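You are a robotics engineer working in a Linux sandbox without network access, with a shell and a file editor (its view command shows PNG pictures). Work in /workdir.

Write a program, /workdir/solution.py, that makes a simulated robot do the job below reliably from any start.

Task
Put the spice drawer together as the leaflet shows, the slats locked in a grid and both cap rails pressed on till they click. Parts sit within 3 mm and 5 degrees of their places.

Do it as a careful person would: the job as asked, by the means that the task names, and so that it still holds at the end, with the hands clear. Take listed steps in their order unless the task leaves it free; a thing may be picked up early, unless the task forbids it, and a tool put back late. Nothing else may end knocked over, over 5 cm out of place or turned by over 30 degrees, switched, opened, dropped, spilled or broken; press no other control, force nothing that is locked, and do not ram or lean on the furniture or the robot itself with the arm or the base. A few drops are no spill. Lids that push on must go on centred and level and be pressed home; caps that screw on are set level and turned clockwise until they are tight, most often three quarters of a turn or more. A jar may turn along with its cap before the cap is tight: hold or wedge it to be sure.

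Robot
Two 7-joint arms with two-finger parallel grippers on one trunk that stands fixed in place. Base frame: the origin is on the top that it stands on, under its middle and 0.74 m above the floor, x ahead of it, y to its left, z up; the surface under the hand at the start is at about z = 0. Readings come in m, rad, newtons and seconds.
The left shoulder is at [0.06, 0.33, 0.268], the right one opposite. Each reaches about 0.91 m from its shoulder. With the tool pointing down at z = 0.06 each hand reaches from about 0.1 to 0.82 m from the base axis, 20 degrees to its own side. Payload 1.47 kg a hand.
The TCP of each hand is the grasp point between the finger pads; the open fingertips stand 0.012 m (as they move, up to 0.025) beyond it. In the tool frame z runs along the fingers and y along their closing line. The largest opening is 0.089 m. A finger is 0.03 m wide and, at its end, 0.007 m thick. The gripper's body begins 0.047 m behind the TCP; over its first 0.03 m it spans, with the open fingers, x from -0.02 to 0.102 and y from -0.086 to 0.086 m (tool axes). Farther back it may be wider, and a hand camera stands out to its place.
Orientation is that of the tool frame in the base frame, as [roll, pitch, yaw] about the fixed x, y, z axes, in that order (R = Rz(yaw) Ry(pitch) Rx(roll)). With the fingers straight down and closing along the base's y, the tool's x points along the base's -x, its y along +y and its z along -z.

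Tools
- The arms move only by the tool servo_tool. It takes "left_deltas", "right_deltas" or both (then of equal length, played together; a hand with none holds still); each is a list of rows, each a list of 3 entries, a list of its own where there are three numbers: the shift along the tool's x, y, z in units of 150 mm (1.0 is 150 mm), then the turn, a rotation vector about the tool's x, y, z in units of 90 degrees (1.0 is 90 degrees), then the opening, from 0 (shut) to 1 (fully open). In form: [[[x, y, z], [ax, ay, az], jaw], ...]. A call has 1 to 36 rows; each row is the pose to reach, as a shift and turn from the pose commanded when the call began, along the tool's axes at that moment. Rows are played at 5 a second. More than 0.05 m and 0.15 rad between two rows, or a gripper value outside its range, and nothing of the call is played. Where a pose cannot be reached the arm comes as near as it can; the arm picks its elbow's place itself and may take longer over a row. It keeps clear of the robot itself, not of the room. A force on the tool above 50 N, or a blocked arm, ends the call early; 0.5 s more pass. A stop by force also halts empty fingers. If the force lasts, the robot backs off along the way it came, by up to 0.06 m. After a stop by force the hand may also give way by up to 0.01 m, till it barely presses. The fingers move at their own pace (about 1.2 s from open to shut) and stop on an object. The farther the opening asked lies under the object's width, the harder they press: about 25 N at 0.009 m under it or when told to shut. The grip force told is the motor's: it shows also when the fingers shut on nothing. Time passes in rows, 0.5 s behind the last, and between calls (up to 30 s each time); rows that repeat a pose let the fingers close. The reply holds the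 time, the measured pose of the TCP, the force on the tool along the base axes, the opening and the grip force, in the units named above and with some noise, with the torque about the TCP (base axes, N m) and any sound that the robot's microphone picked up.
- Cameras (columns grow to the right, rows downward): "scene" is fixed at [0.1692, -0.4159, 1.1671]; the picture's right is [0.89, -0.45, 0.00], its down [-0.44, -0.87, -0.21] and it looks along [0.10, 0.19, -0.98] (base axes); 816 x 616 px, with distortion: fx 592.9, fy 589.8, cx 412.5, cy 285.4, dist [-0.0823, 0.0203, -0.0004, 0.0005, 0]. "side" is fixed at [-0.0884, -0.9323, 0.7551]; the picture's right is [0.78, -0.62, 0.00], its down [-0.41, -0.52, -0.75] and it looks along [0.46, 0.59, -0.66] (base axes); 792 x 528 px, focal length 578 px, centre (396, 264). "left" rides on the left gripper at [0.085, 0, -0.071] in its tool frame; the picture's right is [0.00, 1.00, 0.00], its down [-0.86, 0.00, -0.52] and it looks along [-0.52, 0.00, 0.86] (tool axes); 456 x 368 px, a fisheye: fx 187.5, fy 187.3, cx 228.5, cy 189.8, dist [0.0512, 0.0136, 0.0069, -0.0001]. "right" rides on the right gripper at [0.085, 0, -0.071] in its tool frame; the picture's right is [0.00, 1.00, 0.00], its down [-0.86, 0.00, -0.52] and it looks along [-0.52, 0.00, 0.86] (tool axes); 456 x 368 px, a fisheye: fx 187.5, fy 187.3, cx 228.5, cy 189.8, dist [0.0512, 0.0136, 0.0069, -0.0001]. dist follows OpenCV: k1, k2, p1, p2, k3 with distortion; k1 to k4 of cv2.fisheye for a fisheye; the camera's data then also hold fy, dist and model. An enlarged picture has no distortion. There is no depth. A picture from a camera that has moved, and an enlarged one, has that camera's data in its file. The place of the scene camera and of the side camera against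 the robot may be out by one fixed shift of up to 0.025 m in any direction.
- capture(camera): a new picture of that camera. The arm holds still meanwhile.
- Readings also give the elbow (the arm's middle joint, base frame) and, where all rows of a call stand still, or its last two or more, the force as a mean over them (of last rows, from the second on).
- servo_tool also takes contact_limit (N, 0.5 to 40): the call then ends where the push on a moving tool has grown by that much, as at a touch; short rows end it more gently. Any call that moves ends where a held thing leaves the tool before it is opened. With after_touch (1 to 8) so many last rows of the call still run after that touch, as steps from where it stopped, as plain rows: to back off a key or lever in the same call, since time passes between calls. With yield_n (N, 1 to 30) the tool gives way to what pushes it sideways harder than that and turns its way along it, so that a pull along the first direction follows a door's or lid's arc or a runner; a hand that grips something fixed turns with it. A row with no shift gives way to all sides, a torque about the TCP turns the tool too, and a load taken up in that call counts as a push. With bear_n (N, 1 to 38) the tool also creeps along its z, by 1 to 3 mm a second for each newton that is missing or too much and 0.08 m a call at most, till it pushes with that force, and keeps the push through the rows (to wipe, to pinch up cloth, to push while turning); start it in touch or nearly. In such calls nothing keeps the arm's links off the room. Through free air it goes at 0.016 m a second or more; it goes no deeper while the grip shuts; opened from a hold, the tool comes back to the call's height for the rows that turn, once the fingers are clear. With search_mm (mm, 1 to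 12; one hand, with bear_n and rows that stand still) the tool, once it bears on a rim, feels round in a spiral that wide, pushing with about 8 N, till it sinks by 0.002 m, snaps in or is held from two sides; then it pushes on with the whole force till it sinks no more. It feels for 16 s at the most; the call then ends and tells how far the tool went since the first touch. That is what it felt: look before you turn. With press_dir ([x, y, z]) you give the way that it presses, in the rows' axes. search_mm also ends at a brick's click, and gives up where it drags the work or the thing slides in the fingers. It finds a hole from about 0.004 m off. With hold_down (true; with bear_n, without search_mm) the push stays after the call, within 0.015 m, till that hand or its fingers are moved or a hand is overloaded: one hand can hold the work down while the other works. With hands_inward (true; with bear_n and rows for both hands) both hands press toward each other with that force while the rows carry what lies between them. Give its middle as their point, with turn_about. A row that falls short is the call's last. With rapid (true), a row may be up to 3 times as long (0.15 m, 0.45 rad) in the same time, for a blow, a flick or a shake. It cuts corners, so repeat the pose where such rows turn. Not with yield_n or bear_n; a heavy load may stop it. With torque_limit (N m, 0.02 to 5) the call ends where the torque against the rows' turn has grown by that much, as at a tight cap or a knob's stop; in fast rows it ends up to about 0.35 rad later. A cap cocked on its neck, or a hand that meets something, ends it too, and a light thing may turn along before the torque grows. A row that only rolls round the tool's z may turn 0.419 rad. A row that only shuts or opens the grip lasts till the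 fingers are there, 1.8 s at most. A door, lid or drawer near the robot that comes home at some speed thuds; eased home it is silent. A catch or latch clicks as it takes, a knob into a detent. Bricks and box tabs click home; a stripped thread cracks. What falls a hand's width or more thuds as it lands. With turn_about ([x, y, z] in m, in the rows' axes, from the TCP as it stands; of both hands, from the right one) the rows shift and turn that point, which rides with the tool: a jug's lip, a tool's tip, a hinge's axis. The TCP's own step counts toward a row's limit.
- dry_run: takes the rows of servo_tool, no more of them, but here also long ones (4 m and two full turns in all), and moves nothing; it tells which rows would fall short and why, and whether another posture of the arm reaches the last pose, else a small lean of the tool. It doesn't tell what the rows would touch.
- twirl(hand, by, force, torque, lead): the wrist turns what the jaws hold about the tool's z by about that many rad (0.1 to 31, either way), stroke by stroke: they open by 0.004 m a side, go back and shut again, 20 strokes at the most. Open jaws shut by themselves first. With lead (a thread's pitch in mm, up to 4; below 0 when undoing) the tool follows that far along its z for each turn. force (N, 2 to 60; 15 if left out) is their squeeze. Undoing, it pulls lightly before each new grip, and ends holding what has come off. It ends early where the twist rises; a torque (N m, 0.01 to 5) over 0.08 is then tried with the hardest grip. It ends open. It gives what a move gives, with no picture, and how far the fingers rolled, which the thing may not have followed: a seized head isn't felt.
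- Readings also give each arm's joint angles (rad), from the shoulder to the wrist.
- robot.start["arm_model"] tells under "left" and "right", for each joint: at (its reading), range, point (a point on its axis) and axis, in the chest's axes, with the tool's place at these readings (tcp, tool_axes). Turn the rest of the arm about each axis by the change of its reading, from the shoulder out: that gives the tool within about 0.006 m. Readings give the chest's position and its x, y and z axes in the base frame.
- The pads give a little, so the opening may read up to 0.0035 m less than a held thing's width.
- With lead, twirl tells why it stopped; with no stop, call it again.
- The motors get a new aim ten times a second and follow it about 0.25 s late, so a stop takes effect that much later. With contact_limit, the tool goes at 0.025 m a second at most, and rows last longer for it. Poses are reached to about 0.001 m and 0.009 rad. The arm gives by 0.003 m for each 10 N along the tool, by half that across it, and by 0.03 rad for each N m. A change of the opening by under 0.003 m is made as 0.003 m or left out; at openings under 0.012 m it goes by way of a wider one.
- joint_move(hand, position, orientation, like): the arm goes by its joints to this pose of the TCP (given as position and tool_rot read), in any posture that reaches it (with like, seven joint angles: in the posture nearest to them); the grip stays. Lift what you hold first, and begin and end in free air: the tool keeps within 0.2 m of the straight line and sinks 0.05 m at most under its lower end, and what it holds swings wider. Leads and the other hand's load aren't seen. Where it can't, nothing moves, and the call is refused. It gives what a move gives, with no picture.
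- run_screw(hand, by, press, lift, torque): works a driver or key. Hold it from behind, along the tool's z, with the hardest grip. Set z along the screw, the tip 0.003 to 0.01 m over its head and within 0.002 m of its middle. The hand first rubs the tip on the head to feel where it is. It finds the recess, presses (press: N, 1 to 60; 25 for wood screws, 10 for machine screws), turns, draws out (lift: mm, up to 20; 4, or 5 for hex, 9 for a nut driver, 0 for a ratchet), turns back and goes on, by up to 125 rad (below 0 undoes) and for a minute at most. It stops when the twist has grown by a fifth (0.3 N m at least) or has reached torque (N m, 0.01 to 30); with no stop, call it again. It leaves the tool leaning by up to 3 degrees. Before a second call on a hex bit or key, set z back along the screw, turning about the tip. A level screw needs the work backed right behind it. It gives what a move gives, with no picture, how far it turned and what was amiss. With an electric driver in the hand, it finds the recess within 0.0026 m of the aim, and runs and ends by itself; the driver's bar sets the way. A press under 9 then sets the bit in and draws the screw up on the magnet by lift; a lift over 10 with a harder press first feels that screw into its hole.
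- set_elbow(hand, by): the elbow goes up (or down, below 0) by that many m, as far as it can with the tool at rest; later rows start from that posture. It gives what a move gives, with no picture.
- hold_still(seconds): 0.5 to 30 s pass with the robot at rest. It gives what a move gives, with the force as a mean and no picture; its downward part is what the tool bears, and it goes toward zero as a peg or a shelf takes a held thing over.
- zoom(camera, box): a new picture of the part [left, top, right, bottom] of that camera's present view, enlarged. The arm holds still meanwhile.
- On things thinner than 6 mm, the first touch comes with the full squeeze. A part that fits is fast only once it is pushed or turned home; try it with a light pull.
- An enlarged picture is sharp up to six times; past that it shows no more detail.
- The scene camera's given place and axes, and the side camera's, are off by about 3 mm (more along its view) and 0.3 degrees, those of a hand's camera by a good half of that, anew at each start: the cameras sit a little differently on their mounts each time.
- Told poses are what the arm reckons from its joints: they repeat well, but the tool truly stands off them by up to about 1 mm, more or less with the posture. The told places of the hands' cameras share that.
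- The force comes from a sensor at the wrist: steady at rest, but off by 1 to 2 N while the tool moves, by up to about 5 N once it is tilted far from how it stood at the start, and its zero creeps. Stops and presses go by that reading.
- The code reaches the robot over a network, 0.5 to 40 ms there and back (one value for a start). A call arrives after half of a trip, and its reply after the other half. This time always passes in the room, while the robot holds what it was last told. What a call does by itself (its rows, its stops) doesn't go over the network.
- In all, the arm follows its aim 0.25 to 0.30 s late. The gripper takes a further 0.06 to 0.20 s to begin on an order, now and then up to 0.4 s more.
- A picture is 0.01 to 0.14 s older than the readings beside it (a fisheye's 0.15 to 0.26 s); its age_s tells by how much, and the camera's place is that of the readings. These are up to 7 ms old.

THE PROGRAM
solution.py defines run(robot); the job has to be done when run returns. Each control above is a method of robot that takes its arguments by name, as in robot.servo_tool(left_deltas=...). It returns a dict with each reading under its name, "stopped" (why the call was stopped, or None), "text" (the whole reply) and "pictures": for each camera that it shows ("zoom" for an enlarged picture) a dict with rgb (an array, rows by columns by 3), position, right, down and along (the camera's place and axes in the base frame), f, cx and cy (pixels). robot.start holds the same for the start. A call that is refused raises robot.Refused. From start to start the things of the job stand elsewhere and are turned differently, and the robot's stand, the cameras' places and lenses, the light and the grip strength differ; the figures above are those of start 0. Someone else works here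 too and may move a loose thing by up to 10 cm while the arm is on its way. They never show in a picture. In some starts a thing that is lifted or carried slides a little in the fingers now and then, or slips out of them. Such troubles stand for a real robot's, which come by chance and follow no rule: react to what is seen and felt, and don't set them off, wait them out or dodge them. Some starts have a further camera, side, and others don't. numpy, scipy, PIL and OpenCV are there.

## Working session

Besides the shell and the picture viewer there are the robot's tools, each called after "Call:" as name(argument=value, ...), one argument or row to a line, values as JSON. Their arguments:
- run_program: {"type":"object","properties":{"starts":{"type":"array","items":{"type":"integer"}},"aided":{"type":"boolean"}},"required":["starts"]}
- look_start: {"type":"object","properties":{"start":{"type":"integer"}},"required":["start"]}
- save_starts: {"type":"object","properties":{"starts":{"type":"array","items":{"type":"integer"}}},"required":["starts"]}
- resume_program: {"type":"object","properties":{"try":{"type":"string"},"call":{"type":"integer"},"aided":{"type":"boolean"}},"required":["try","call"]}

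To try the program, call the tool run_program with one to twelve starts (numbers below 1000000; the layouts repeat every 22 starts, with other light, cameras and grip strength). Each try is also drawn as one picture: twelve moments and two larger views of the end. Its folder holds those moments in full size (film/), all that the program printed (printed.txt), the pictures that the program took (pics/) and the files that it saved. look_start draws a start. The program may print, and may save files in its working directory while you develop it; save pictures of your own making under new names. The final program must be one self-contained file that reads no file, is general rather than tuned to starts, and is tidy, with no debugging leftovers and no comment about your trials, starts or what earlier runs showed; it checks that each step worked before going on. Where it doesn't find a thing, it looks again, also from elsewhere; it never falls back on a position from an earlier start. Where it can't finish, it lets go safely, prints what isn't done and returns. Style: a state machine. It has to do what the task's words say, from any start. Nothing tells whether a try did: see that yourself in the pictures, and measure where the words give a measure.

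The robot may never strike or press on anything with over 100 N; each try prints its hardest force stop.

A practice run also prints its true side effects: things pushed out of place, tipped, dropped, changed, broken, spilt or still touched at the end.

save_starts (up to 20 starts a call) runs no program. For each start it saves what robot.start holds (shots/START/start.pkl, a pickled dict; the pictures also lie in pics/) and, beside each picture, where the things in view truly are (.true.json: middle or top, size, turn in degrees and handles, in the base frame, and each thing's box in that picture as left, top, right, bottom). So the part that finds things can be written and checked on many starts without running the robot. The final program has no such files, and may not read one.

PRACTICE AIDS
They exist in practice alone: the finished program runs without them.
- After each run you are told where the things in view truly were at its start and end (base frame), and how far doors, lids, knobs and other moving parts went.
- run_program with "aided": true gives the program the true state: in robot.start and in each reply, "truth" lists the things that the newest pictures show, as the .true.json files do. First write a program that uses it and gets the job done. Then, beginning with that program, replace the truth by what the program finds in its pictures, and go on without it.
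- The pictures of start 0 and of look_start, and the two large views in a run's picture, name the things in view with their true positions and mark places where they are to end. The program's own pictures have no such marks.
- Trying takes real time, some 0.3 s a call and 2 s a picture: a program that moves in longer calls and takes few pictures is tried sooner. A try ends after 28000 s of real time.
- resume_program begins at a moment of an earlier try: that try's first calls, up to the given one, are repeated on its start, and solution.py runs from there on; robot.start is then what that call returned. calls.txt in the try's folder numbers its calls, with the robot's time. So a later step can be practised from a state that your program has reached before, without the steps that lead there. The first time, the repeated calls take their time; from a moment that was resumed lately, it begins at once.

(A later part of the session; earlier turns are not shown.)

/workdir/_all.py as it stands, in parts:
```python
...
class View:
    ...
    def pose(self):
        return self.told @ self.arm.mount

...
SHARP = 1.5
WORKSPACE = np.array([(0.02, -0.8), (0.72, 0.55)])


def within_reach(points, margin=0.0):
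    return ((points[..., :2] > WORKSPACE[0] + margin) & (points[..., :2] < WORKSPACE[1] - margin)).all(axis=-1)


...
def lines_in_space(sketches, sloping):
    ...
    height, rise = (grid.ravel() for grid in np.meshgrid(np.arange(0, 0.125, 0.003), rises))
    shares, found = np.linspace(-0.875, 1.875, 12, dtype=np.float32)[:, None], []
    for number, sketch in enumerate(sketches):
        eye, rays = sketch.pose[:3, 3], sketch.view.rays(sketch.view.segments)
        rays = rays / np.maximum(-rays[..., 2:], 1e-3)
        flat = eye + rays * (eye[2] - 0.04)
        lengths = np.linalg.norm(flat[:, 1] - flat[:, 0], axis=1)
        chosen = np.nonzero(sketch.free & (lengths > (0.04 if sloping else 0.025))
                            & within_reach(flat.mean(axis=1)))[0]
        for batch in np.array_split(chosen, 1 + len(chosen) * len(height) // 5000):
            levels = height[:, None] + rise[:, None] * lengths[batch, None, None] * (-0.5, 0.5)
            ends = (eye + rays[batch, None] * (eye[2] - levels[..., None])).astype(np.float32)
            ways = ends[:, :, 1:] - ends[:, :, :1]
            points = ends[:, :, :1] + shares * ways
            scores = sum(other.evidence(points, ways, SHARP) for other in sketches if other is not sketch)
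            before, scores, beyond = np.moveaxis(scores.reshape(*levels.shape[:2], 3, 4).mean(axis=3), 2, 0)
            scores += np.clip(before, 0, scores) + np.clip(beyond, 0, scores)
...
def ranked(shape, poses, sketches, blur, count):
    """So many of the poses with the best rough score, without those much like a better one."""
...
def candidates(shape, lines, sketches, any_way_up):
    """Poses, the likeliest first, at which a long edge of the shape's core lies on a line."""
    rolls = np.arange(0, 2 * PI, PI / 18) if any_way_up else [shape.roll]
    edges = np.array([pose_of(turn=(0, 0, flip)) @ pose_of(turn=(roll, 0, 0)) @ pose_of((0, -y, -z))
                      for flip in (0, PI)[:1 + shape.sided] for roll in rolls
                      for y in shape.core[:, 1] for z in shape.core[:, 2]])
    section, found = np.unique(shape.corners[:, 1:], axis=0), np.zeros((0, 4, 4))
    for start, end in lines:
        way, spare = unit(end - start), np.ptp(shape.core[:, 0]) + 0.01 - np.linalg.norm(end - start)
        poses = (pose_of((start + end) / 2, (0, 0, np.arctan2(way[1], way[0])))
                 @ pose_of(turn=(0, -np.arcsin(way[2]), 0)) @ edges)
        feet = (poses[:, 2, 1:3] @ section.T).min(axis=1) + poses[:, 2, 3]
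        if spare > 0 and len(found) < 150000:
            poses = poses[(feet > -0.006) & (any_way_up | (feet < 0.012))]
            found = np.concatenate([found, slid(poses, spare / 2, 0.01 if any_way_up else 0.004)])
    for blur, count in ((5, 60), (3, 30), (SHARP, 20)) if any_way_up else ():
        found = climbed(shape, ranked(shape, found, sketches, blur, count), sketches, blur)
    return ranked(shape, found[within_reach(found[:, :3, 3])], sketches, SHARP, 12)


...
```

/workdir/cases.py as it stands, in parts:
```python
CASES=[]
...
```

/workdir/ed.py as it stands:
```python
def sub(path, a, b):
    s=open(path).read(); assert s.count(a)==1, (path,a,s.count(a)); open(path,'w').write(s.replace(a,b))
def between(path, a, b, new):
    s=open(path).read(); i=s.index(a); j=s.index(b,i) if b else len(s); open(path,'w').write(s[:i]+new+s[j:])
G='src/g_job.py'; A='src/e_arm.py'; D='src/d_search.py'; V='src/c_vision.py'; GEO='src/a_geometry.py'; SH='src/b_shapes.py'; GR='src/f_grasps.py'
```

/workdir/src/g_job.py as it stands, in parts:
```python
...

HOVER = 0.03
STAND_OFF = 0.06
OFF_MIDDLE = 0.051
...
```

```bash
cd /workdir && cat dev.py cases.py t14.py t15.py tail_dev.py tail_drop.py mkresume.py sm.py srch.py lg.sh; ls runs | tail -20
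```

```text
"""dev harness: loads src/*.py into this module"""
import glob, pickle, sys, time, json, os
exec(compile(''.join(open(f).read() for f in sorted(glob.glob('/workdir/src/*.py'))), '/workdir/_all.py', 'exec'))
open('/workdir/_all.py','w').write(''.join(open(f).read() for f in sorted(glob.glob('/workdir/src/*.py'))))
from view import tile
np.set_printoptions(precision=4, suppress=True, linewidth=170)
class FakeArm:
    def __init__(s, name): s.name=name; s.mount=np.eye(4)
def mkview(d, arms):
    v=View.__new__(View); v.arm=arms[d['arm']]; v.told=d['told']; v.focal=d['focal']; v.centre=d['centre']; v.rgb=d['rgb']
    v.image=d['rgb'].astype(np.float32); v.size=np.array(v.image.shape[1::-1]); v.gripper=d['gripper']; v.tag=d.get('tag'); return v
def loadviews(path):
    arms={n:FakeArm(n) for n in ('left','right')}
    return [mkview(d,arms) for d in pickle.load(open(path,'rb'))], arms
def draw(v, things, others=(), s=2, gain=1.4, label='', crop=None):
    im=v.image[:,:,::-1]
    im=(255*(im/255.)**(1/gain)).astype(np.uint8)
    im=cv2.resize(im,None,fx=s,fy=s,interpolation=cv2.INTER_CUBIC)
    cols=[(0,255,0),(255,255,0),(0,0,255),(255,0,255),(0,255,255),(255,128,0)]
    for k,t in enumerate(things):
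        idx=v.visible(t,[o for o in list(things)+list(others) if o is not t])
        px=(v.project(apply(t.pose,t.shape.points[idx]))[0]+0.5)*s-0.5
        for p in px: cv2.circle(im,(int(p[0]*16),int(p[1]*16)),10,cols[k%6],-1,cv2.LINE_AA,4)
    cv2.putText(im,label,(2,14),0,0.5,(0,255,0),1)
    if crop is not None: im=im[crop[1]*s:crop[3]*s,crop[0]*s:crop[2]*s]
    return im
def upright(x,y,z,yaw): return pose_of((x,y,z),(0,0,np.radians(yaw)))
def true_things(start):
    T={}
    for f in glob.glob(f'/workdir/shots/{start%22}/pics/*.true.json'):
        j=json.load(open(f)); j=j if isinstance(j,list) else j.get('things')
        for t in j: T[(t['name'],tuple(t['centre']))]=t
    return list(T.values())
def thing_from_truth(t):
    n=t['name']; c=np.array(t['centre']); yaw=t['yaw']
    sh={'drawer frame':FRAME,'drawer back panel':BACK,'spice drawer front':FRONT,'short divider slat':SHORT,'long divider slat':LONG,'cap rail':RAIL}.get(n)
    if sh is None: return None
    return sh,c,yaw
def show(p): return '(%.1f %.1f %.1f | %.2f %.2f %.2f)'%(*(p[:3,3]*1000),*Rotation.from_matrix(p[:3,:3]).as_euler('xyz',degrees=True))
def scene_of(start):
    out=[]
    for t in true_things(start):
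        r=thing_from_truth(t)
        if r is None: continue
        sh,c,yaw=r
        if sh in (FRAME,RAIL): yaw+=90
        p=upright(*c,yaw)@pose_of(-sh.middle)
        out.append(Thing(sh,p))
    out+= [Thing(BATTEN,upright(0.33,0.229,0,0)),Thing(BATTEN,upright(0.33,-0.590,0,0))]
    out+=[Thing(RACKS[t.shape],t.pose) for t in out if t.shape in RACKS and t.pose[2,3]>0.003]
    return out
SHAPES={s.name:s for s in (FRAME,BACK,FRONT,SHORT,LONG,RAIL,BATTEN,LEAFLET)}
class Run:
    """views of a run with the things and mounts as they were believed"""
        s.d=pickle.load(open(path+'/data.pkl','rb')); s.arms={n:FakeArm(n) for n in ('left','right')}
        for d in s.d: s.arms[d['arm']].mount=d['mount']
    def view(s,k): v=mkview(s.d[k],s.arms); v.n=k; return v
    def things(s,k):
        out=[]
        for name,pose,boxes in s.d[k]['things']:
            sh=SHAPES.get(name) or next(r for r in RACKS.values() if np.allclose(r.boxes,boxes))
            out.append(Thing(sh,pose))
        return out
    def tags(s,tag): return [k for k,d in enumerate(s.d) if d['tag']==tag]
def put(ims, cols=2, path='v/a.png'):
    h=max(i.shape[0] for i in ims); w=max(i.shape[1] for i in ims); rows=-(-len(ims)//cols)
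    out=np.zeros((rows*h,cols*w,3),np.uint8)
    for k,i in enumerate(ims): out[k//cols*h:k//cols*h+i.shape[0],k%cols*w:k%cols*w+i.shape[1]]=i
    cv2.imwrite(path,out)
CASES=[]
def add(run,k0,shape,mid,sets=((0,7),(7,14),(14,28))):
    for a,b in sets: CASES.append((run,k0+a,k0+b,shape,mid))
add('023_start2',23,'back panel',(328,47,43))
add('023_start7',23,'back panel',(343,51,46))
add('023_start11',23,'back panel',(310,47,43))
add('023_start9',23,'back panel',(330,32,29))
add('023_start6',23,'back panel',(361,-4,27),((0,7),(7,14)))
add('023_start4',37,'front',None)
add('017_start5',28,'front',None,((0,7),))
add('017_start23',28,'front',None,((0,7),))
from dev import *
from cases import CASES
sel=sys.argv[1:]
import builtins
NF=[0]; _f=Fit.__init__
def _f2(s,*a,**k): NF[0]+=1; _f(s,*a,**k); LAST.append(s)
Fit.__init__=_f2
cache_={}
for n,(run,a,b,name,mid) in enumerate(CASES):
    if sel and not any(x==str(n) or (x.startswith('0') and len(x)>2 and run.startswith(x)) or (x=='odd' and n%2) or (x=='even' and n%2==0) for x in sel): continue
    if run not in cache_: cache_={run:Run('runs/'+run)}
    r=cache_[run]; vs=[r.view(k) for k in range(a,b)]; T=r.things(a); sh=SHAPES[name]
    before=next((t.pose for k in range(a,0,-1) for t in r.things(k) if t.shape is sh and not any(np.allclose(t.pose,u.pose,atol=0.004) for u in T if u.shape is sh)),np.eye(4))
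    t0=time.time(); NF[0]=0; LAST=[]; f=find([sh],vs,T,before)
    if not f: print(n,run,a,name,'NONE','fits',NF[0],'best %.2f'%max([x.support for x in LAST]+[0]),'%.0fs'%(time.time()-t0)); continue
    ft=min(LAST,key=lambda x:distance(x.pose,f[0].pose)+angle_between(x.pose,f[0].pose))
    print(n,run,a,name,show(f[0].pose),'err',mid and np.round(f[0].middle*1000-mid),'sup %.2f %.2f'%(ft.support,ft.end_support),'fits',NF[0],'%.0fs'%(time.time()-t0))
from dev import *
from cases import CASES
run,a,b,name,mid=CASES[int(sys.argv[1])]
r=Run('runs/'+run); vs=[r.view(k) for k in range(a,b)]; T=r.things(a); shape=SHAPES[name]
p=np.eye(4); x=list(map(float,sys.argv[2:8])); p[:3,3]=np.array(x[:3])*MM; p[:3,:3]=Rotation.from_euler('xyz',x[3:],degrees=True).as_matrix()
f=Fit(Thing(shape,p),vs,T,spread_of(2.5,(0.05,0.02,0.01))); print('true',show(f.pose),f.support,f.end_support,f.seen, believable(f,shape,T)); true=f.pose
sk=[Sketch(v,T) for v in vs]; lines=lines_in_space(sk,True); free=distinct([e for e,n,k in lines][:600]); print(len(lines),len(free))
for e in free[:14]:
    w=e[1]-e[0]; print(np.round(e.mean(0)*1000), 'len %.0f yaw %.0f rise %.0f'%(np.linalg.norm(w)*1000,np.degrees(np.arctan2(w[1],w[0]))%180,np.degrees(np.arcsin(unit(w)[2]))))
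def err(P):
    alts=[true]
    return np.min([np.linalg.norm((shape.core@P[:,:3,:3].transpose(0,2,1)+P[:,None,:3,3])-apply(t,shape.core),axis=2).max(axis=1) for t in alts],axis=0)*1000
_r=ranked
def ranked2(shape,poses,sketches,blur,count):
    out=_r(shape,poses,sketches,blur,count); e=err(out); s=rough_scores(shape,200,np.concatenate([[true],out]),sketches,blur)
    print('blur',blur,len(poses),'in-nearest %.0f'%err(poses[:150000:1]).min(),'n',len(out),'true score %.0f'%s[0],'top',np.round(s[1:6]),np.round(e[:5]),'nearest',e.argmin(),round(e.min()),'score %.0f'%s[1+e.argmin()]); return out
import dev; dev.ranked=ranked2
P=dev.candidates(shape,free,sk,True)
for q in P[:5]: print(show(q))
put([draw(v,[Thing(shape,true),Thing(shape,P[0])],T)[:700] for v in vs[:2]],2)


# ================= development hooks
import pickle, time
_LOG = open('log.txt', 'w'); _VIEWS = []; _T0 = time.process_time(); _CTX = {'state': '', 't': 0}
np.set_printoptions(precision=4, suppress=True, linewidth=170)
def _show(p): return '(%.1f %.1f %.1f | %.2f %.2f %.2f)' % (*(p[:3, 3] * 1000), *Rotation.from_matrix(p[:3, :3]).as_euler('xyz', degrees=True))
def _log(*a): print(*a, file=_LOG, flush=True)
def _pack(things): return [(t.shape.name, t.pose, t.shape.boxes) for t in things if t.shape]
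_look = Arm.look
def _look2(self, *a, **k):
    v = _look(self, *a, **k); v.n = len(_VIEWS); j = _CTX['job']
    _VIEWS.append(dict(tag=_CTX['state'], arm=self.name, told=v.told, focal=v.focal, centre=v.centre, rgb=v.image.astype(np.uint8), gripper=v.gripper, mount=self.mount, things=_pack(j.things()), truth=_CTX.get('truth'), held=self.held and (self.held.shape.name, self.hold)))
    if _CTX.get('truth') and j.part and _CTX['state'] not in ('survey', 'calibrate'):
        t = min(_CTX['truth'], key=lambda t: np.linalg.norm(t['centre'] - j.part.middle))
        _log('    truth', t['name'], t['centre'], t['yaw'], t['tilt'], t['foot_top_z'], 'believed', j.part.middle)
    return v
Arm.look = _look2
_read = Arm.read
def _read2(self, reply):
    _CTX['t'] = reply.get('time_s', 0); self.reply = reply
    x = [l for l in reply.get('text', '').splitlines() if not l.startswith(('left_', 'right_', 'chest', 'time', 'stops so far', 'head pan')) and 'as much as was asked' not in l and 'picture' not in l]
    if x and _CTX['state']: _log('    !', self.name, ' / '.join(x)[:300])
    _read(self, reply)
Arm.read = _read2
_play = Arm.play
def _play2(self, path, **o):
    r = _play(self, path, **o)
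    if not r and not o: _log('    short', self.name, len(path), _show(self.pose), 'of', _show(path[-1]), 'q', self.reply.get(self.name + '_joint angles'), self.stopped[:150])
    return r
Arm.play = _play2
_can = Arm.can_reach
def _can2(self, poses):
    r = _can(self, poses)
    if not r: _log('    no reach', self.name, [_show(p) for p in poses])
    return r
Arm.can_reach = _can2
_fit = Fit.__init__
def _fit2(self, thing, views, others, spread, *a, **k):
    _fit(self, thing, views, others, spread, *a, **k)
    if _CTX['state'] != 'calibrate':
        pv = pose_of(k.get('pivot', thing.shape.middle))
        _log('    fit', thing.shape.name, 'v%d-%d' % (views[0].n, views[-1].n), _show(self.pose), 'step', np.round(step_between(thing.pose @ pv, self.pose @ pv) * 1000, 1), 'sup %.2f end %.2f n %d ev %.0f' % (self.support, self.end_support, self.seen, self.evidence))
Fit.__init__ = _fit2
def _note(self, *a):
    if not isinstance(a[0], Fit): _log('     ', '%.1f' % (a[0] * 1000), *[np.round(x, 1 if len(x) == 4 else 2) if isinstance(x, np.ndarray) else x for x in a[1:]])
Job.note = _note
_STATES, _RESUME = [], None
def _state_of(j, state):
    T = j.things()
    if j.part is not None and j.part not in T: T = T + [j.part]
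    return dict(state=state, things=_pack(T), fitted=[(T.index(p), x) for p, x in j.fitted.items()], done=9 - len(j.steps), part=j.part and T.index(j.part), source=j.source,
                arm=j.arm and j.arms.index(j.arm), grasp=j.grasp and tuple(j.grasp), flip=j.flip,
                arms=[dict(mount=a.mount, held=bool(a.held), hold=a.hold, clicks=a.clicks, opening=a.opening) for a in j.arms])
def _resumed(j):
    S, j.survey = _RESUME, _survey.__get__(j)
    shapes = [FRAME, *KIT, *RACKS.values()]
    T = [Thing(next(s for s in shapes if s.name == n and (n != 'rack' or np.allclose(s.boxes, b))), p) for n, p, b in S['things']]
    j.frame, j.parts = T[0], [t for t in T[1:] if t.shape in (*RACKS, RAIL)]
    j.fixtures = [t for t in T[1:] if t not in j.parts]
    j.fitted, j.steps, j.part = {T[i]: x for i, x in S['fitted']}, STEPS[S['done']:], S['part'] and T[S['part']]
    j.source, j.flip, j.grasp = S['source'], S['flip'], S['grasp'] and Grasp(*S['grasp'])
    j.arm = None if S['arm'] is None else j.arms[S['arm']]
    for a, s in zip(j.arms, S['arms']):
        a.mount, a.hold, a.clicks, a.opening, a.held = s['mount'], s['hold'], s['clicks'], s['opening'], j.part if s['held'] else None
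    return State[S['state']]
def _wrap(name):
    f = getattr(Job, name)
    def g(self):
        _CTX['state'] = name; _CTX['job'] = self; _CTX.setdefault('seq', []).append(name)
        _STATES.append(_state_of(self, name.upper()))
        _log('%s [%s] call %d t=%.0f cpu=%.0f' % (name.upper(), self.steps[0].name if self.steps else '', _CTX['calls'], _CTX['t'], time.process_time() - _T0))
        try: return f(self)
        except (Dropped, Blocked) as e:
            _log('    **', type(e).__name__, [_show(a.pose) for a in self.arms]); _CTX['seq'].append(type(e).__name__.upper()); raise
        finally:
            if name == 'calibrate': _log('    mounts', [_show(a.mount) for a in self.arms], _show(self.frame.pose))
            if name in ('pick', 'hand_over') and self.grasp: _log('    grasp', self.arm.name, 'q', self.grasp.quarter, 'along %.0f open %.0f w %.1f' % (self.grasp.along * 1000, self.grasp.opening * 1000, self.arm.width * 1000), _show(self.grasp.pose))
    setattr(Job, name, g)
for _s in State: _wrap(_s.name.lower())
_run, _survey = run, Job.survey
Job.survey = lambda j: _resumed(j) if _RESUME else _survey(j)
_choose = Job.choose
Job.choose = lambda j: State.FINISH if _RESUME and 9 - len(j.steps) >= _RESUME['done'] + _CTX.get('more', 1) else _choose(j)
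class _Robot:
    def __init__(s, r): s._r = r
    def __getattr__(s, k):
        f = getattr(s._r, k)
        if k in ('start', 'Refused'): return f
        def g(**kw):
            _CTX['calls'] += 1
            try: r = f(**kw)
            except s._r.Refused as e:
                _log('    refused', k, str(e)[:200]); raise
            if k == 'dry_run' and 'every row is in reach' not in r['text']: _log('    dry:', r['text'][:400].replace('\n', ' / '))
            if r.get('truth'): _CTX['truth'] = r['truth']
            return r
        return g
def run(robot):
    _CTX['calls'] = 0
    if _RESUME:
        robot.start['pictures'] = {n: robot.capture(camera=n)['pictures'][n] for n in ('left', 'right')}
        _CTX['calls'] = _RESUME['call'] + 2
    try: _run(_Robot(robot))
    finally:
        pickle.dump(_VIEWS, open('data.pkl', 'wb')); pickle.dump(_STATES, open('states.pkl', 'wb'))
        c = Counter(_CTX['seq']); base = dict(survey=1, calibrate=1, identify=1, choose=10, locate=9, pick=9, align=9, insert=9, verify=9, press=2, inspect=1, finish=1)
        print('extra', {k: v - base.get(k, 0) for k, v in c.items() if v != base.get(k, 0)}, 't=%.0f cpu=%.0f' % (_CTX['t'], time.process_time() - _T0))


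# ================= forced drops (development only)
_move = Bench.move
_DROPPED = set()
def _move2(self, arm, goal):
    if not (_CTX['state'] == 'align' and arm.held and self.step.name not in _DROPPED and self.step.shape in DROP_SHAPES):
        return _move(self, arm, goal)
    _DROPPED.add(self.step.name)
    rng = _CTX.setdefault('rng', np.random.default_rng(SEED + int(arm.robot.start['pictures']['left']['rgb'].sum())))
    def go(path):
        del arm.go
        cut = int(rng.integers(1, (len(path) if rng.random() < 0.5 else min(7, len(path))) + 1))
        arm.go(path[:cut]); _log('    FORCED DROP', cut, len(path), _show(arm.held.pose))
        arm.held, arm.opening = None, arm.width + 0.012
        arm.play(path[cut:cut + 3] + [path[min(cut + 2, len(path) - 1)]] * 4)
        raise Dropped
    arm.go = go
    _move(self, arm, goal)
Bench.move = _move2
"""mkresume.py RUN LINE : writes /tmp/resume.py, which starts the job in the state that begins at (or before) that line of the log"""
import sys, re, base64, pickle, os
run, lineno = 'runs/'+sys.argv[1], int(sys.argv[2])
L=open(run+'/log.txt').read().splitlines()
heads=[(n,l) for n,l in enumerate(L,1) if re.match('[A-Z]',l)]
k=max(i for i,(n,l) in enumerate(heads) if n<=lineno); print(heads[k][1])
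if os.path.exists(run+'/states.pkl'): S=pickle.load(open(run+'/states.pkl','rb'))[k]
else:
    import numpy as np
    D=pickle.load(open(run+'/data.pkl','rb')); v=int(sys.argv[3]); done=int(sys.argv[4])
    T=D[v]['things']; P=[t for t in D[v-1]['things'] if not any(np.allclose(t[1],u[1],atol=0.003) and t[0]==u[0] for u in T)]
    T=T+P; F=T[0][1]
    S=dict(state=heads[k][1].split()[0],things=T,fitted=[(i,np.linalg.inv(F)@t[1]) for i,t in enumerate(T) if i and t[0] not in('rack','batten','leaflet') and np.linalg.norm(t[1][:2,3]-F[:2,3])<0.15],done=done,part=len(T)-1,source=[P[0][1]],arm=None,grasp=None,flip=None,
       arms=[dict(mount=[d for d in D if d['arm']==n][-1]['mount'],held=False,hold=None,clicks=0,opening=0.089) for n in('left','right')])
S['call']=int(heads[k][1].split('call ')[1].split()[0])
open('/tmp/resume.py','w').write('\n_RESUME = pickle.loads(__import__("base64").b64decode(%r))\n'%base64.b64encode(pickle.dumps(S)))
"""sm.py RUN... : one line per step with its states and where the part was found"""
import sys,re,glob
for pat in sys.argv[1:]:
  for run in sorted(glob.glob('runs/'+pat+'*')):
    print('==',run); cur=None; out=[]
    L=open(run+'/log.txt').read().splitlines()
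    for n,l in enumerate(L,1):
        m=re.match(r'([A-Z_]+) \[(.*?)\] call (\d+)',l)
        if m:
            if m[2]!=cur or not out: cur=m[2]; out.append('%d %s:'%(n,cur.replace('the ','')))
            if m[1] not in('CHOOSE',): out[-1]+=' '+m[1][:3].lower()
            if m[1]=='LOCATE' and L[n].startswith('    fit') and out[-1].endswith('sea loc'): out[-1]+='<'+' '.join('%.0f'%float(x) for x in re.findall(r'-?\d+\.\d+',L[n])[:6])+'>'
        elif 'FORCED' in l: out[-1]+=' DROP'
        elif '**' in l and not out[-1].endswith('DROP'): out[-1]+=' *'+l.split()[1]
        elif l.startswith('    !') and re.search('leant|force|thud|crack|pop',l): out[-1]+=' !'+','.join(re.findall('leant|force|thud|crack|pop',l))
    for o in out:
        if not re.search(r': (sur cal ide )?loc pic ali ins (pre )?ver$',o) and not o.endswith(': ins fin'): print('  ',o)
"""srch.py RUN: list the searches with their views and the best fit"""
import sys,re
for run in sys.argv[1:]:
  L=open('runs/'+run+'/log.txt').read().splitlines(); H=[n for n,l in enumerate(L) if re.match('[A-Z]',l)]+[len(L)]
  for a,b in zip(H,H[1:]):
    if L[a].startswith('SEARCH'):
        F=[l for l in L[a:b] if l.startswith('    fit') and 'fit frame' not in l]
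        if F:
            best=max(F,key=lambda l:float(l.split('ev')[-1])); print(run,a+1,re.sub(r'step \[.*\]','',best[8:]),'->',L[b].split()[0] if b<len(L) else '')
#!/bin/bash
# lg.sh RUN_startN : compact state sequence
grep -n '^[A-Z]\|\*\*' runs/$1/log.txt | awk '{split($1,a,":"); if (a[2]=="") printf "%s:*%s ", a[1], $3; else printf "%s:%s ", a[1], substr(a[2],1,3)}'; echo
017_start28
017_start5
018_start5
019_start5
020_start5
021_start23
022_start23
023_start11
023_start2
023_start4
023_start6
023_start7
023_start9
024_start11
024_start2
024_start4
024_start6
024_start7
024_start9
025_start2
```

```bash
cd /workdir && python sm.py 024 && python srch.py 024_start11 024_start6 024_start7 024_start4 024_start9 024_start2 | cut -c1-170
```

```text
== runs/024_start11
   1 back panel: sur cal ide loc pic ali DROP sea loc pic han ali ins ver
   70 front: loc pic ali DROP sea loc pic han ali ins ver
   119 right short slat: loc pic ali DROP sea loc<297 -234 47 -1 -22 -179> pic ali ins ver
   161 middle short slat: loc pic ali DROP !thud *Dropped sea loc<330 126 5 0 -0 0> pic ali ins ver
   202 left short slat: loc pic ali DROP sea loc<332 174 6 -1 0 -180> pic ali ins ver
   241 far long slat: loc pic ali DROP sea loc<401 -343 77 -134 17 -154> pic han ali ins ver
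   286 near long slat: loc loc pic ali DROP sea loc<284 -171 75 90 8 -90> pic han res !force loc dis sea sea sea sea sea sea loc<487 -160 4 -6 -2 90> sea sea sea sea sea fin
== runs/024_start2
   1 back panel: sur cal ide loc pic ali DROP !thud *Dropped sea loc pic res loc pic ali ins ver
   182 front: loc *Blocked rec sea *Blocked rec sea *Blocked rec sea *Blocked rec sea *Blocked rec sea *Blocked rec sea *Blocked rec sea *Blocked rec sea *Blocked rec sea loc<330 -476 4 -0 -0 -0> pic ali DROP sea loc<324 -471 42 80 0 -1> pic han ali ali ins ver
   312 right short slat: loc pic ali DROP sea loc<327 78 5 -0 -0 -0> pic ali ins ver
   352 middle short slat: loc pic ali DROP sea ver
   407 left short slat: loc pic ali DROP sea loc<328 175 6 -1 0 -180> pic ali ins ver
   447 far long slat: loc pic ali DROP sea loc dis sea loc dis sea loc dis sea loc dis loc loc pic res loc pic ali ins ver
   691 near long slat: loc sea loc<251 -380 18 -89 7 -179> pic han ali DROP !thud *Dropped sea sea loc *Blocked rec sea loc pic han han ali ins ver
   862 right cap rail: loc pic ali DROP sea loc<262 -615 9 82 -0 -20> sea loc<262 -615 9 80 -0 -20> sea loc<261 -615 9 80 -0 -20> sea loc<261 -615 9 80 0 -20> sea loc<262 -615 9 80 -0 -20> sea loc<261 -615 9 80 -0 -20> sea loc<261 -615 9 80 0 -20> sea loc<262 -615 9 80 -0 -20> sea loc<262 -616 9 80 0 -20> sea loc<261 -615 9 80 -0 -20> sea loc<261 -615 10 80 -1 -20> sea fin
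== runs/024_start4
   1 back panel: sur cal ide loc pic ali DROP sea loc<332 51 29 -90 -0 178> pic han ali ins ver
   70 front: loc pic ali DROP sea sea sea sea sea sea fin
== runs/024_start6
   1 back panel: sur cal ide loc pic ali DROP sea sea loc *Blocked rec sea sea sea loc *Blocked rec sea sea sea sea sea sea loc *Blocked rec sea fin
== runs/024_start7
   1 back panel: sur cal ide loc pic ali DROP sea loc pic res loc pic ali ins ver
   109 front: loc *Blocked rec sea *Blocked rec sea *Blocked rec sea *Blocked rec sea *Blocked rec sea *Blocked rec sea *Blocked rec sea *Blocked rec sea *Blocked rec sea *Blocked rec sea *Blocked rec sea loc<330 -476 5 -0 -0 0> pic ali DROP sea fin
== runs/024_start9
   1 back panel: sur cal ide loc pic ali DROP sea loc dis sea loc pic res loc *Blocked rec sea sea sea sea sea sea fin
024_start11 30 back panel v23-29 (325.7 -19.7 28.9 | -88.48 -0.20 0.87)  sup 0.89 end 0.90 n 1587 ev 851 -> LOCATE
024_start11 79 front v37-43 (399.9 -186.0 60.7 | -87.66 21.21 133.20)  sup 0.72 end 0.71 n 3654 ev 1340 -> LOCATE
024_start11 128 short slat v51-57 (296.4 -234.4 47.1 | -0.06 -22.37 -179.34)  sup 0.63 end 0.51 n 1545 ev 430 -> LOCATE
024_start11 171 short slat v64-70 (330.1 126.0 5.7 | 0.35 -0.09 -0.01)  sup 0.71 end 0.59 n 1384 ev 500 -> LOCATE
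024_start11 211 short slat v77-83 (332.1 174.0 5.9 | -0.62 0.25 179.97)  sup 0.66 end 0.59 n 1381 ev 424 -> LOCATE
024_start11 250 long slat v90-96 (401.6 -342.5 77.3 | -133.94 17.37 -153.67)  sup 0.65 end 0.62 n 2153 ev 654 -> LOCATE
024_start11 297 long slat v105-111 (284.1 -172.3 76.2 | 90.67 7.92 -89.85)  sup 0.75 end 0.63 n 2014 ev 813 -> LOCATE
024_start11 338 long slat v113-119 (279.7 -182.0 61.9 | 171.23 -0.41 89.92)  sup 0.38 end 0.50 n 667 ev 21 -> SEARCH
024_start11 362 long slat v120-126 (436.6 -184.5 1.1 | -89.57 -0.57 -89.60)  sup 0.49 end 0.17 n 1936 ev 270 -> SEARCH
024_start11 400 long slat v127-140 (487.7 -165.9 5.7 | -29.34 -0.24 90.06)  sup 0.50 end 0.28 n 2125 ev 316 -> SEARCH
024_start11 440 long slat v141-147 (406.3 -470.2 29.9 | 154.36 13.71 -100.47)  sup 0.37 end 0.35 n 1104 ev 23 -> SEARCH
024_start11 458 long slat v148-154 (436.0 -167.2 0.8 | -90.42 -0.12 -89.76)  sup 0.50 end 0.17 n 1946 ev 288 -> SEARCH
024_start11 498 long slat v155-168 (436.7 -175.6 0.2 | -85.58 0.28 -89.95)  sup 0.60 end 0.18 n 1650 ev 413 -> LOCATE
024_start11 534 long slat v170-176 (486.2 -165.9 -14.4 | -4.79 17.67 -91.40)  sup 0.37 end 0.36 n 1772 ev 28 -> SEARCH
024_start11 560 long slat v177-183 (436.4 -173.6 3.8 | 91.13 -0.28 90.08)  sup 0.61 end 0.18 n 2016 ev 521 -> SEARCH
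024_start11 600 long slat v184-197 (300.8 104.8 3.1 | 88.86 3.48 91.03)  sup 0.26 end 0.22 n 2226 ev -201 -> SEARCH
024_start11 616 long slat v198-204 (478.3 -151.9 -36.2 | -12.19 -5.76 -88.90)  sup 0.38 end 0.18 n 1752 ev 60 -> SEARCH
024_start11 642 long slat v205-211 (436.7 -171.9 3.7 | -89.72 0.38 -89.93)  sup 0.60 end 0.17 n 1912 ev 477 -> FINISH
024_start6 31 back panel v23-29 (476.8 415.8 2.0 | 124.45 -17.44 -156.40)  sup 0.42 end 0.51 n 1349 ev 94 -> SEARCH
024_start6 95 back panel v30-36 (330.1 6.3 23.0 | -32.25 0.16 179.90)  sup 0.67 end 0.67 n 1709 ev 555 -> LOCATE
024_start6 106 back panel v37-43 (333.7 10.7 26.1 | -96.94 -3.90 0.41)  sup 0.50 end 0.17 n 1229 ev 190 -> SEARCH
024_start6 170 back panel v44-50 (330.0 11.0 21.5 | -86.24 0.36 -0.02)  sup 0.57 end 0.15 n 1132 ev 252 -> SEARCH
024_start6 234 back panel v51-64 (330.4 5.9 23.1 | -32.24 0.02 179.92)  sup 0.62 end 0.63 n 1843 ev 499 -> LOCATE
024_start6 246 back panel v65-71 (326.6 79.6 14.5 | -83.53 0.23 179.96)  sup 0.59 end 0.16 n 1131 ev 270 -> SEARCH
024_start6 310 back panel v72-78 (328.2 81.0 25.4 | -93.20 0.22 179.98)  sup 0.57 end 0.15 n 1125 ev 250 -> SEARCH
024_start6 374 back panel v79-92 (332.6 -57.4 9.6 | -81.45 -0.13 -0.04)  sup 0.46 end 0.24 n 1689 ev 189 -> SEARCH
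024_start6 416 back panel v93-99 (335.7 11.3 22.1 | -83.99 0.78 -0.05)  sup 0.58 end 0.17 n 1082 ev 246 -> SEARCH
024_start6 480 back panel v100-106 (332.0 10.7 21.6 | -86.52 0.06 -0.04)  sup 0.57 end 0.15 n 1133 ev 251 -> SEARCH
024_start6 544 back panel v107-120 (330.3 5.9 22.7 | -32.26 0.05 179.91)  sup 0.64 end 0.61 n 1817 ev 535 -> LOCATE
024_start6 555 back panel v121-127 (332.3 80.3 19.4 | -88.20 0.37 -180.00)  sup 0.59 end 0.19 n 1138 ev 275 -> FINISH
024_start7 58 back panel v23-29 (333.2 21.9 21.5 | 49.26 0.04 -179.81)  sup 0.69 end 0.68 n 3147 ev 1073 -> LOCATE
024_start7 144 front v36-42 (329.8 -476.5 5.1 | -0.40 -0.06 0.26)  sup 0.68 end 0.65 n 4391 ev 1460 -> LOCATE
024_start7 159 front v44-50 (384.9 -440.9 18.7 | -50.68 4.39 -1.07)  sup 0.77 end 0.75 n 3777 ev 1594 -> FINISH
024_start4 31 back panel v23-29 (331.5 51.7 30.2 | -90.22 0.01 178.26)  sup 0.86 end 0.89 n 1580 ev 806 -> LOCATE
024_start4 79 front v37-43 (354.6 -387.0 49.8 | 85.08 0.01 0.12)  sup 0.79 end 0.80 n 3181 ev 1415 -> SEARCH
024_start4 131 front v44-50 (354.7 -387.2 49.9 | 85.56 0.02 0.14)  sup 0.79 end 0.79 n 3206 ev 1420 -> SEARCH
024_start4 182 front v51-64 (354.8 -386.5 50.2 | 84.81 0.29 0.14)  sup 0.73 end 0.73 n 3553 ev 1343 -> SEARCH
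024_start4 229 front v65-71 (354.6 -387.2 50.3 | 85.66 0.02 0.14)  sup 0.80 end 0.81 n 3167 ev 1438 -> SEARCH
024_start4 280 front v72-78 (354.7 -387.1 49.9 | 85.43 -0.03 0.14)  sup 0.79 end 0.78 n 3205 ev 1398 -> SEARCH
024_start4 331 front v79-92 (354.7 -386.4 50.5 | 84.91 0.16 0.17)  sup 0.71 end 0.71 n 3625 ev 1304 -> FINISH
024_start9 27 back panel v23-29 (321.8 -31.7 5.0 | 50.82 0.02 179.94)  sup 0.72 end 0.73 n 2740 ev 1014 -> LOCATE
024_start9 117 back panel v30-36 (281.0 -31.7 4.2 | 49.51 -0.17 -179.65)  sup 0.68 end 0.65 n 2728 ev 906 -> LOCATE
024_start9 150 back panel v38-44 (402.6 94.4 25.5 | 34.08 -2.24 178.29)  sup 0.70 end 0.61 n 2796 ev 982 -> SEARCH
024_start9 204 back panel v45-51 (402.7 94.2 25.0 | 34.22 -2.25 178.32)  sup 0.74 end 0.63 n 2826 ev 1113 -> SEARCH
024_start9 263 back panel v52-65 (681.5 -495.2 36.8 | 130.96 3.84 85.95)  sup 0.47 end 0.52 n 1176 ev 139 -> SEARCH
024_start9 273 back panel v66-72 (405.9 133.6 83.3 | 145.88 2.32 -1.70)  sup 0.72 end 0.64 n 2708 ev 1003 -> SEARCH
024_start9 325 back panel v73-79 (402.5 94.2 24.7 | 34.23 -2.34 178.33)  sup 0.74 end 0.63 n 2829 ev 1116 -> SEARCH
024_start9 382 back panel v80-93 (406.1 133.1 81.8 | 144.89 2.37 -1.62)  sup 0.67 end 0.67 n 2535 ev 812 -> FINISH
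024_start2 133 back panel v23-29 (330.6 -28.6 11.2 | 57.54 -0.04 179.97)  sup 0.68 end 0.72 n 2803 ev 927 -> LOCATE
024_start2 210 front v36-49 (330.1 -476.4 4.1 | -0.64 -0.05 -0.08)  sup 0.55 end 0.50 n 3972 ev 811 -> LOCATE
024_start2 270 front v51-57 (324.2 -469.6 37.7 | 76.17 -0.05 -1.13)  sup 0.68 end 0.74 n 4151 ev 1355 -> LOCATE
024_start2 321 short slat v67-73 (326.8 78.7 5.4 | 0.79 -0.21 -0.27)  sup 0.68 end 0.55 n 1357 ev 445 -> LOCATE
024_start2 361 short slat v80-86 (310.5 -183.4 5.8 | 2.80 -3.30 179.56)  sup 0.52 end 0.52 n 1174 ev 197 -> VERIFY
024_start2 416 short slat v90-96 (326.8 174.3 6.1 | -0.31 0.10 -180.00)  sup 0.63 end 0.58 n 1383 ev 382 -> LOCATE
024_start2 456 long slat v103-109 (334.9 -383.0 12.5 | -27.04 -0.05 179.91)  sup 0.65 end 0.62 n 1869 ev 566 -> LOCATE
024_start2 469 long slat v110-116 (293.4 -383.1 13.4 | -27.21 -0.09 179.92)  sup 0.63 end 0.58 n 1839 ev 520 -> LOCATE
024_start2 560 long slat v117-123 (252.3 -381.0 14.4 | -63.44 6.75 179.28)  sup 0.65 end 0.64 n 1621 ev 486 -> LOCATE
024_start2 568 long slat v124-130 (252.5 -381.4 14.3 | -57.06 6.43 179.30)  sup 0.60 end 0.62 n 1872 ev 472 -> LOCATE
024_start2 708 long slat v139-145 (251.0 -380.1 18.0 | -88.76 6.77 -178.80)  sup 0.78 end 0.71 n 2094 ev 910 -> LOCATE
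024_start2 726 long slat v148-154 (211.4 435.7 -9.8 | 60.22 24.19 35.62)  sup 0.47 end 0.47 n 983 ev 119 -> SEARCH
024_start2 766 long slat v155-161 (352.6 11.0 33.3 | -125.27 0.02 179.85)  sup 0.60 end 0.62 n 1982 ev 486 -> LOCATE
024_start2 775 long slat v162-168 (351.9 11.0 35.2 | -129.05 0.61 -179.89)  sup 0.51 end 0.56 n 2054 ev 323 -> LOCATE
024_start2 871 cap rail v177-183 (261.6 -615.2 3.4 | 81.63 -0.06 -20.08)  sup 0.66 end 0.68 n 1577 ev 488 -> LOCATE
024_start2 884 cap rail v185-191 (261.4 -615.5 3.6 | 79.54 -0.07 -20.11)  sup 0.66 end 0.71 n 1577 ev 488 -> LOCATE
024_start2 897 cap rail v193-199 (261.2 -615.5 3.8 | 79.66 -0.04 -20.08)  sup 0.66 end 0.68 n 1577 ev 495 -> LOCATE
024_start2 910 cap rail v201-207 (261.3 -615.6 3.4 | 79.58 0.04 -20.11)  sup 0.66 end 0.67 n 1577 ev 493 -> LOCATE
024_start2 923 cap rail v209-215 (261.2 -615.5 3.7 | 79.64 -0.03 -20.07)  sup 0.66 end 0.67 n 1577 ev 488 -> LOCATE
024_start2 936 cap rail v217-223 (261.2 -615.5 4.2 | 79.61 -0.07 -20.09)  sup 0.67 end 0.64 n 1577 ev 500 -> LOCATE
024_start2 949 cap rail v225-231 (261.2 -615.5 4.0 | 79.69 0.02 -20.11)  sup 0.67 end 0.67 n 1577 ev 499 -> LOCATE
024_start2 962 cap rail v233-239 (261.4 -615.5 4.5 | 79.86 -0.06 -20.11)  sup 0.65 end 0.60 n 1577 ev 479 -> LOCATE
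024_start2 975 cap rail v241-247 (261.4 -615.7 3.8 | 79.49 0.20 -20.17)  sup 0.66 end 0.68 n 1577 ev 485 -> LOCATE
024_start2 988 cap rail v249-255 (261.2 -615.6 4.0 | 79.65 -0.01 -20.11)  sup 0.67 end 0.69 n 1577 ev 500 -> LOCATE
024_start2 1001 cap rail v257-263 (261.0 -615.5 3.8 | 79.63 -0.62 -20.31)  sup 0.66 end 0.65 n 1577 ev 488 -> LOCATE
024_start2 1014 cap rail v265-271 (261.4 -615.6 3.8 | 79.53 -0.01 -20.12)  sup 0.67 end 0.70 n 1577 ev 510 -> FINISH
```

```bash
cd /workdir && cat >> cases.py <<'EOF'
CASES+=[('024_start6',a,b,'back panel',(330,-12,53)) for a,b in ((23,30),(30,37),(37,44),(44,51),(51,65),(65,72),(72,79),(79,93))]
CASES+=[('024_start11',a,b,'long slat',(517,-165,3)) for a,b in ((113,120),(120,127),(127,141),(141,148),(155,169))]
CASES+=[('024_start2',148,155,'long slat',(352,-11,18)),('024_start2',177,184,'cap rail',(259,-623,8)),('024_start2',185,192,'cap rail',(259,-623,8))]
CASES+=[('024_start4',37,44,'front',None),('024_start4',51,65,'front',None),('024_start7',44,51,'front',None),('024_start9',38,45,'back panel',None),('024_start9',66,73,'back panel',None),('024_start9',52,66,'back panel',None)]
EOF
python - <<'EOF'
from cases import CASES
for n,c in enumerate(CASES): print(n,c)
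EOF
python t15.py 19 330.1 6.3 23 -32.25 0.16 179.9
```

```text
0 ('023_start2', 23, 30, 'back panel', (328, 47, 43))
1 ('023_start2', 30, 37, 'back panel', (328, 47, 43))
2 ('023_start2', 37, 51, 'back panel', (328, 47, 43))
3 ('023_start7', 23, 30, 'back panel', (343, 51, 46))
4 ('023_start7', 30, 37, 'back panel', (343, 51, 46))
5 ('023_start7', 37, 51, 'back panel', (343, 51, 46))
6 ('023_start11', 23, 30, 'back panel', (310, 47, 43))
7 ('023_start11', 30, 37, 'back panel', (310, 47, 43))
8 ('023_start11', 37, 51, 'back panel', (310, 47, 43))
9 ('023_start9', 23, 30, 'back panel', (330, 32, 29))
10 ('023_start9', 30, 37, 'back panel', (330, 32, 29))
11 ('023_start9', 37, 51, 'back panel', (330, 32, 29))
12 ('023_start6', 23, 30, 'back panel', (361, -4, 27))
13 ('023_start6', 30, 37, 'back panel', (361, -4, 27))
14 ('023_start4', 37, 44, 'front', None)
15 ('023_start4', 44, 51, 'front', None)
16 ('023_start4', 51, 65, 'front', None)
17 ('017_start5', 28, 35, 'front', None)
18 ('017_start23', 28, 35, 'front', None)
19 ('024_start6', 23, 30, 'back panel', (330, -12, 53))
20 ('024_start6', 30, 37, 'back panel', (330, -12, 53))
21 ('024_start6', 37, 44, 'back panel', (330, -12, 53))
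22 ('024_start6', 44, 51, 'back panel', (330, -12, 53))
23 ('024_start6', 51, 65, 'back panel', (330, -12, 53))
24 ('024_start6', 65, 72, 'back panel', (330, -12, 53))
25 ('024_start6', 72, 79, 'back panel', (330, -12, 53))
26 ('024_start6', 79, 93, 'back panel', (330, -12, 53))
27 ('024_start11', 113, 120, 'long slat', (517, -165, 3))
28 ('024_start11', 120, 127, 'long slat', (517, -165, 3))
29 ('024_start11', 127, 141, 'long slat', (517, -165, 3))
30 ('024_start11', 141, 148, 'long slat', (517, -165, 3))
31 ('024_start11', 155, 169, 'long slat', (517, -165, 3))
32 ('024_start2', 148, 155, 'long slat', (352, -11, 18))
33 ('024_start2', 177, 184, 'cap rail', (259, -623, 8))
34 ('024_start2', 185, 192, 'cap rail', (259, -623, 8))
35 ('024_start4', 37, 44, 'front', None)
36 ('024_start4', 51, 65, 'front', None)
37 ('024_start7', 44, 51, 'front', None)
38 ('024_start9', 38, 45, 'back panel', None)
39 ('024_start9', 66, 73, 'back panel', None)
40 ('024_start9', 52, 66, 'back panel', None)
true (330.0 6.4 23.7 | -32.62 0.01 179.97) 0.6623358345419631 0.6485933678579671 1601 True
294 284
[361.  11.  27.] len 119 yaw 180 rise 0
[281.  11.  30.] len 168 yaw 0 rise 3
[320. 416.   9.] len 318 yaw 5 rise -4
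[335. 393.  27.] len 301 yaw 15 rise -11
[330.  12.  27.] len 276 yaw 180 rise -1
[232. 414.  12.] len 259 yaw 7 rise -5
[361.  13.  15.] len 124 yaw 0 rise 3
[283.  10.  42.] len 165 yaw 1 rise 10
[227. 429.   0.] len 268 yaw 2 rise -1
[523. 398.  24.] len 272 yaw 168 rise 9
[367.  12.  15.] len 106 yaw 0 rise 1
[323. 412.   9.] len 205 yaw 8 rise -6
[342.  14.  39.] len 255 yaw 178 rise 9
[540. 413.  12.] len 298 yaw 175 rise 4
blur 5 150216 in-nearest 4 n 60 true score 230 top [358. 343. 342. 330. 329.] [624. 455. 607. 443. 283.] nearest 53 135 score 293
blur 3 60 in-nearest 137 n 30 true score 200 top [324. 321. 318. 314. 312.] [677. 513. 582. 634. 505.] nearest 27 282 score 244
blur 1.5 30 in-nearest 282 n 20 true score 163 top [236. 228. 220. 219. 218.] [679. 586. 623. 581. 578.] nearest 18 398 score 188
blur 1.5 20 in-nearest 398 n 12 true score 163 top [258. 229. 229. 226. 226.] [682. 621. 585. 580. 630.] nearest 10 439 score 224
(471.8 425.2 8.2 | -123.53 20.92 27.89)
(406.8 440.0 -15.6 | 58.52 19.81 27.85)
(372.4 430.2 -7.5 | 57.57 17.88 24.45)
(364.5 423.0 -1.3 | 58.80 19.42 27.30)
(411.8 451.2 -23.0 | 58.21 18.83 25.79)
```

View /workdir/v/a.png

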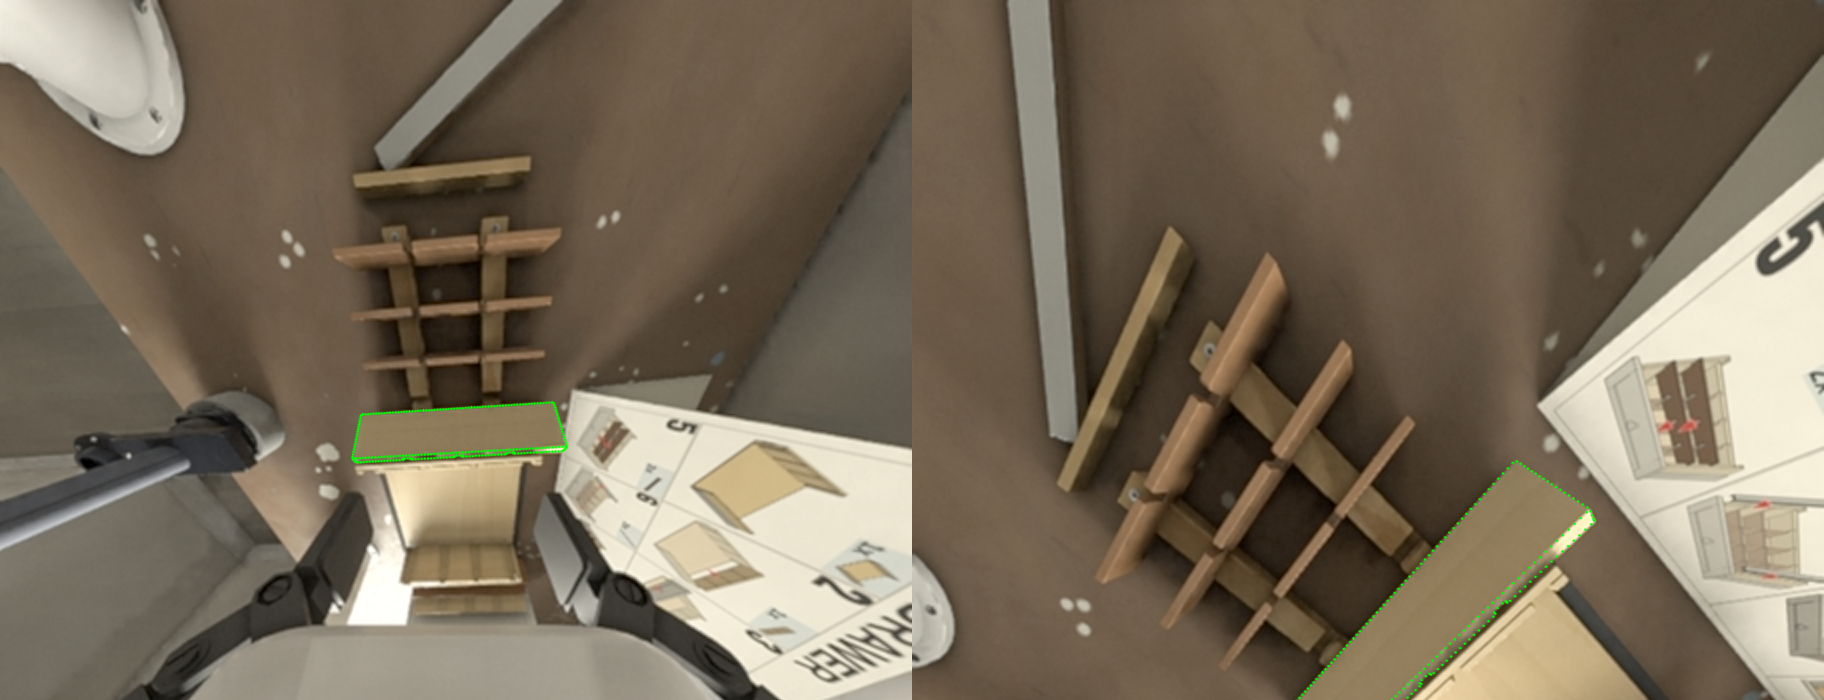

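```bash
cd /workdir && cp -r src src_bak2 && python - <<'EOF'
from ed import *
sub(D,'''WORKSPACE = np.array([(0.02, -0.8), (0.72, 0.55)])


def within_reach(points, margin=0.0):
    return ((points[..., :2] > WORKSPACE[0] + margin) & (points[..., :2] < WORKSPACE[1] - margin)).all(axis=-1)
''','''IN_SIGHT = 0.2


def in_sight(points, sketches):
    """Which of the points lie well under one of the cameras."""
    eyes = np.array([sketch.pose[:2, 3] for sketch in sketches])
    return np.linalg.norm(points[:, None, :2] - eyes, axis=2).min(axis=1) < IN_SIGHT
''')
sub(D,"& within_reach(flat.mean(axis=1)))[0]","& in_sight(flat.mean(axis=1), sketches))[0]")
sub(D,"return ranked(shape, found[within_reach(found[:, :3, 3])], sketches, SHARP, 12)","return ranked(shape, found, sketches, SHARP, 12)")
sub(G,"HOVER = 0.03\n","WORKSPACE = np.array([(0.02, -0.8), (0.72, 0.55)])\nHOVER = 0.03\n")
EOF
(python t14.py 19 21 23 25 27 29 31 > /tmp/a.txt 2>&1 &  python t14.py 20 22 24 26 28 30 32 > /tmp/b.txt 2>&1; wait); sleep 20; cat /tmp/a.txt /tmp/b.txt | sort -n
```

```text
19 024_start6 23 back panel NONE fits 52 best 0.55 44s
20 024_start6 30 back panel (330.1 6.3 23.0 | -32.24 0.15 179.90) err [-0. -0. -0.] sup 0.67 0.66 fits 4 28s
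21 024_start6 37 back panel NONE fits 60 best 0.52 38s
22 024_start6 44 back panel NONE fits 60 best 0.58 39s
23 024_start6 51 back panel (330.4 5.9 23.1 | -32.25 0.02 179.91) err [ 0. -1. -0.] sup 0.62 0.63 fits 5 31s
24 024_start6 65 back panel NONE fits 60 best 0.60 34s
25 024_start6 72 back panel NONE fits 60 best 0.57 35s
26 024_start6 79 back panel (330.3 5.8 22.8 | -32.29 0.11 179.90) err [ 0. -1. -1.] sup 0.62 0.63 fits 5 36s
27 024_start11 113 long slat NONE fits 18 best 0.51 26s
28 024_start11 120 long slat NONE fits 32 best 0.49 28s
29 024_start11 127 long slat NONE fits 36 best 0.50 51s
30 024_start11 141 long slat NONE fits 12 best 0.28 24s
31 024_start11 155 long slat (487.9 -159.0 4.5 | -5.85 -1.76 90.18) err [-32.   5.  28.] sup 0.46 0.36 fits 28 23s
32 024_start2 148 long slat (352.4 11.0 34.1 | -124.80 0.35 179.86) err [ 0. -0.  1.] sup 0.55 0.62 fits 32 33s
```

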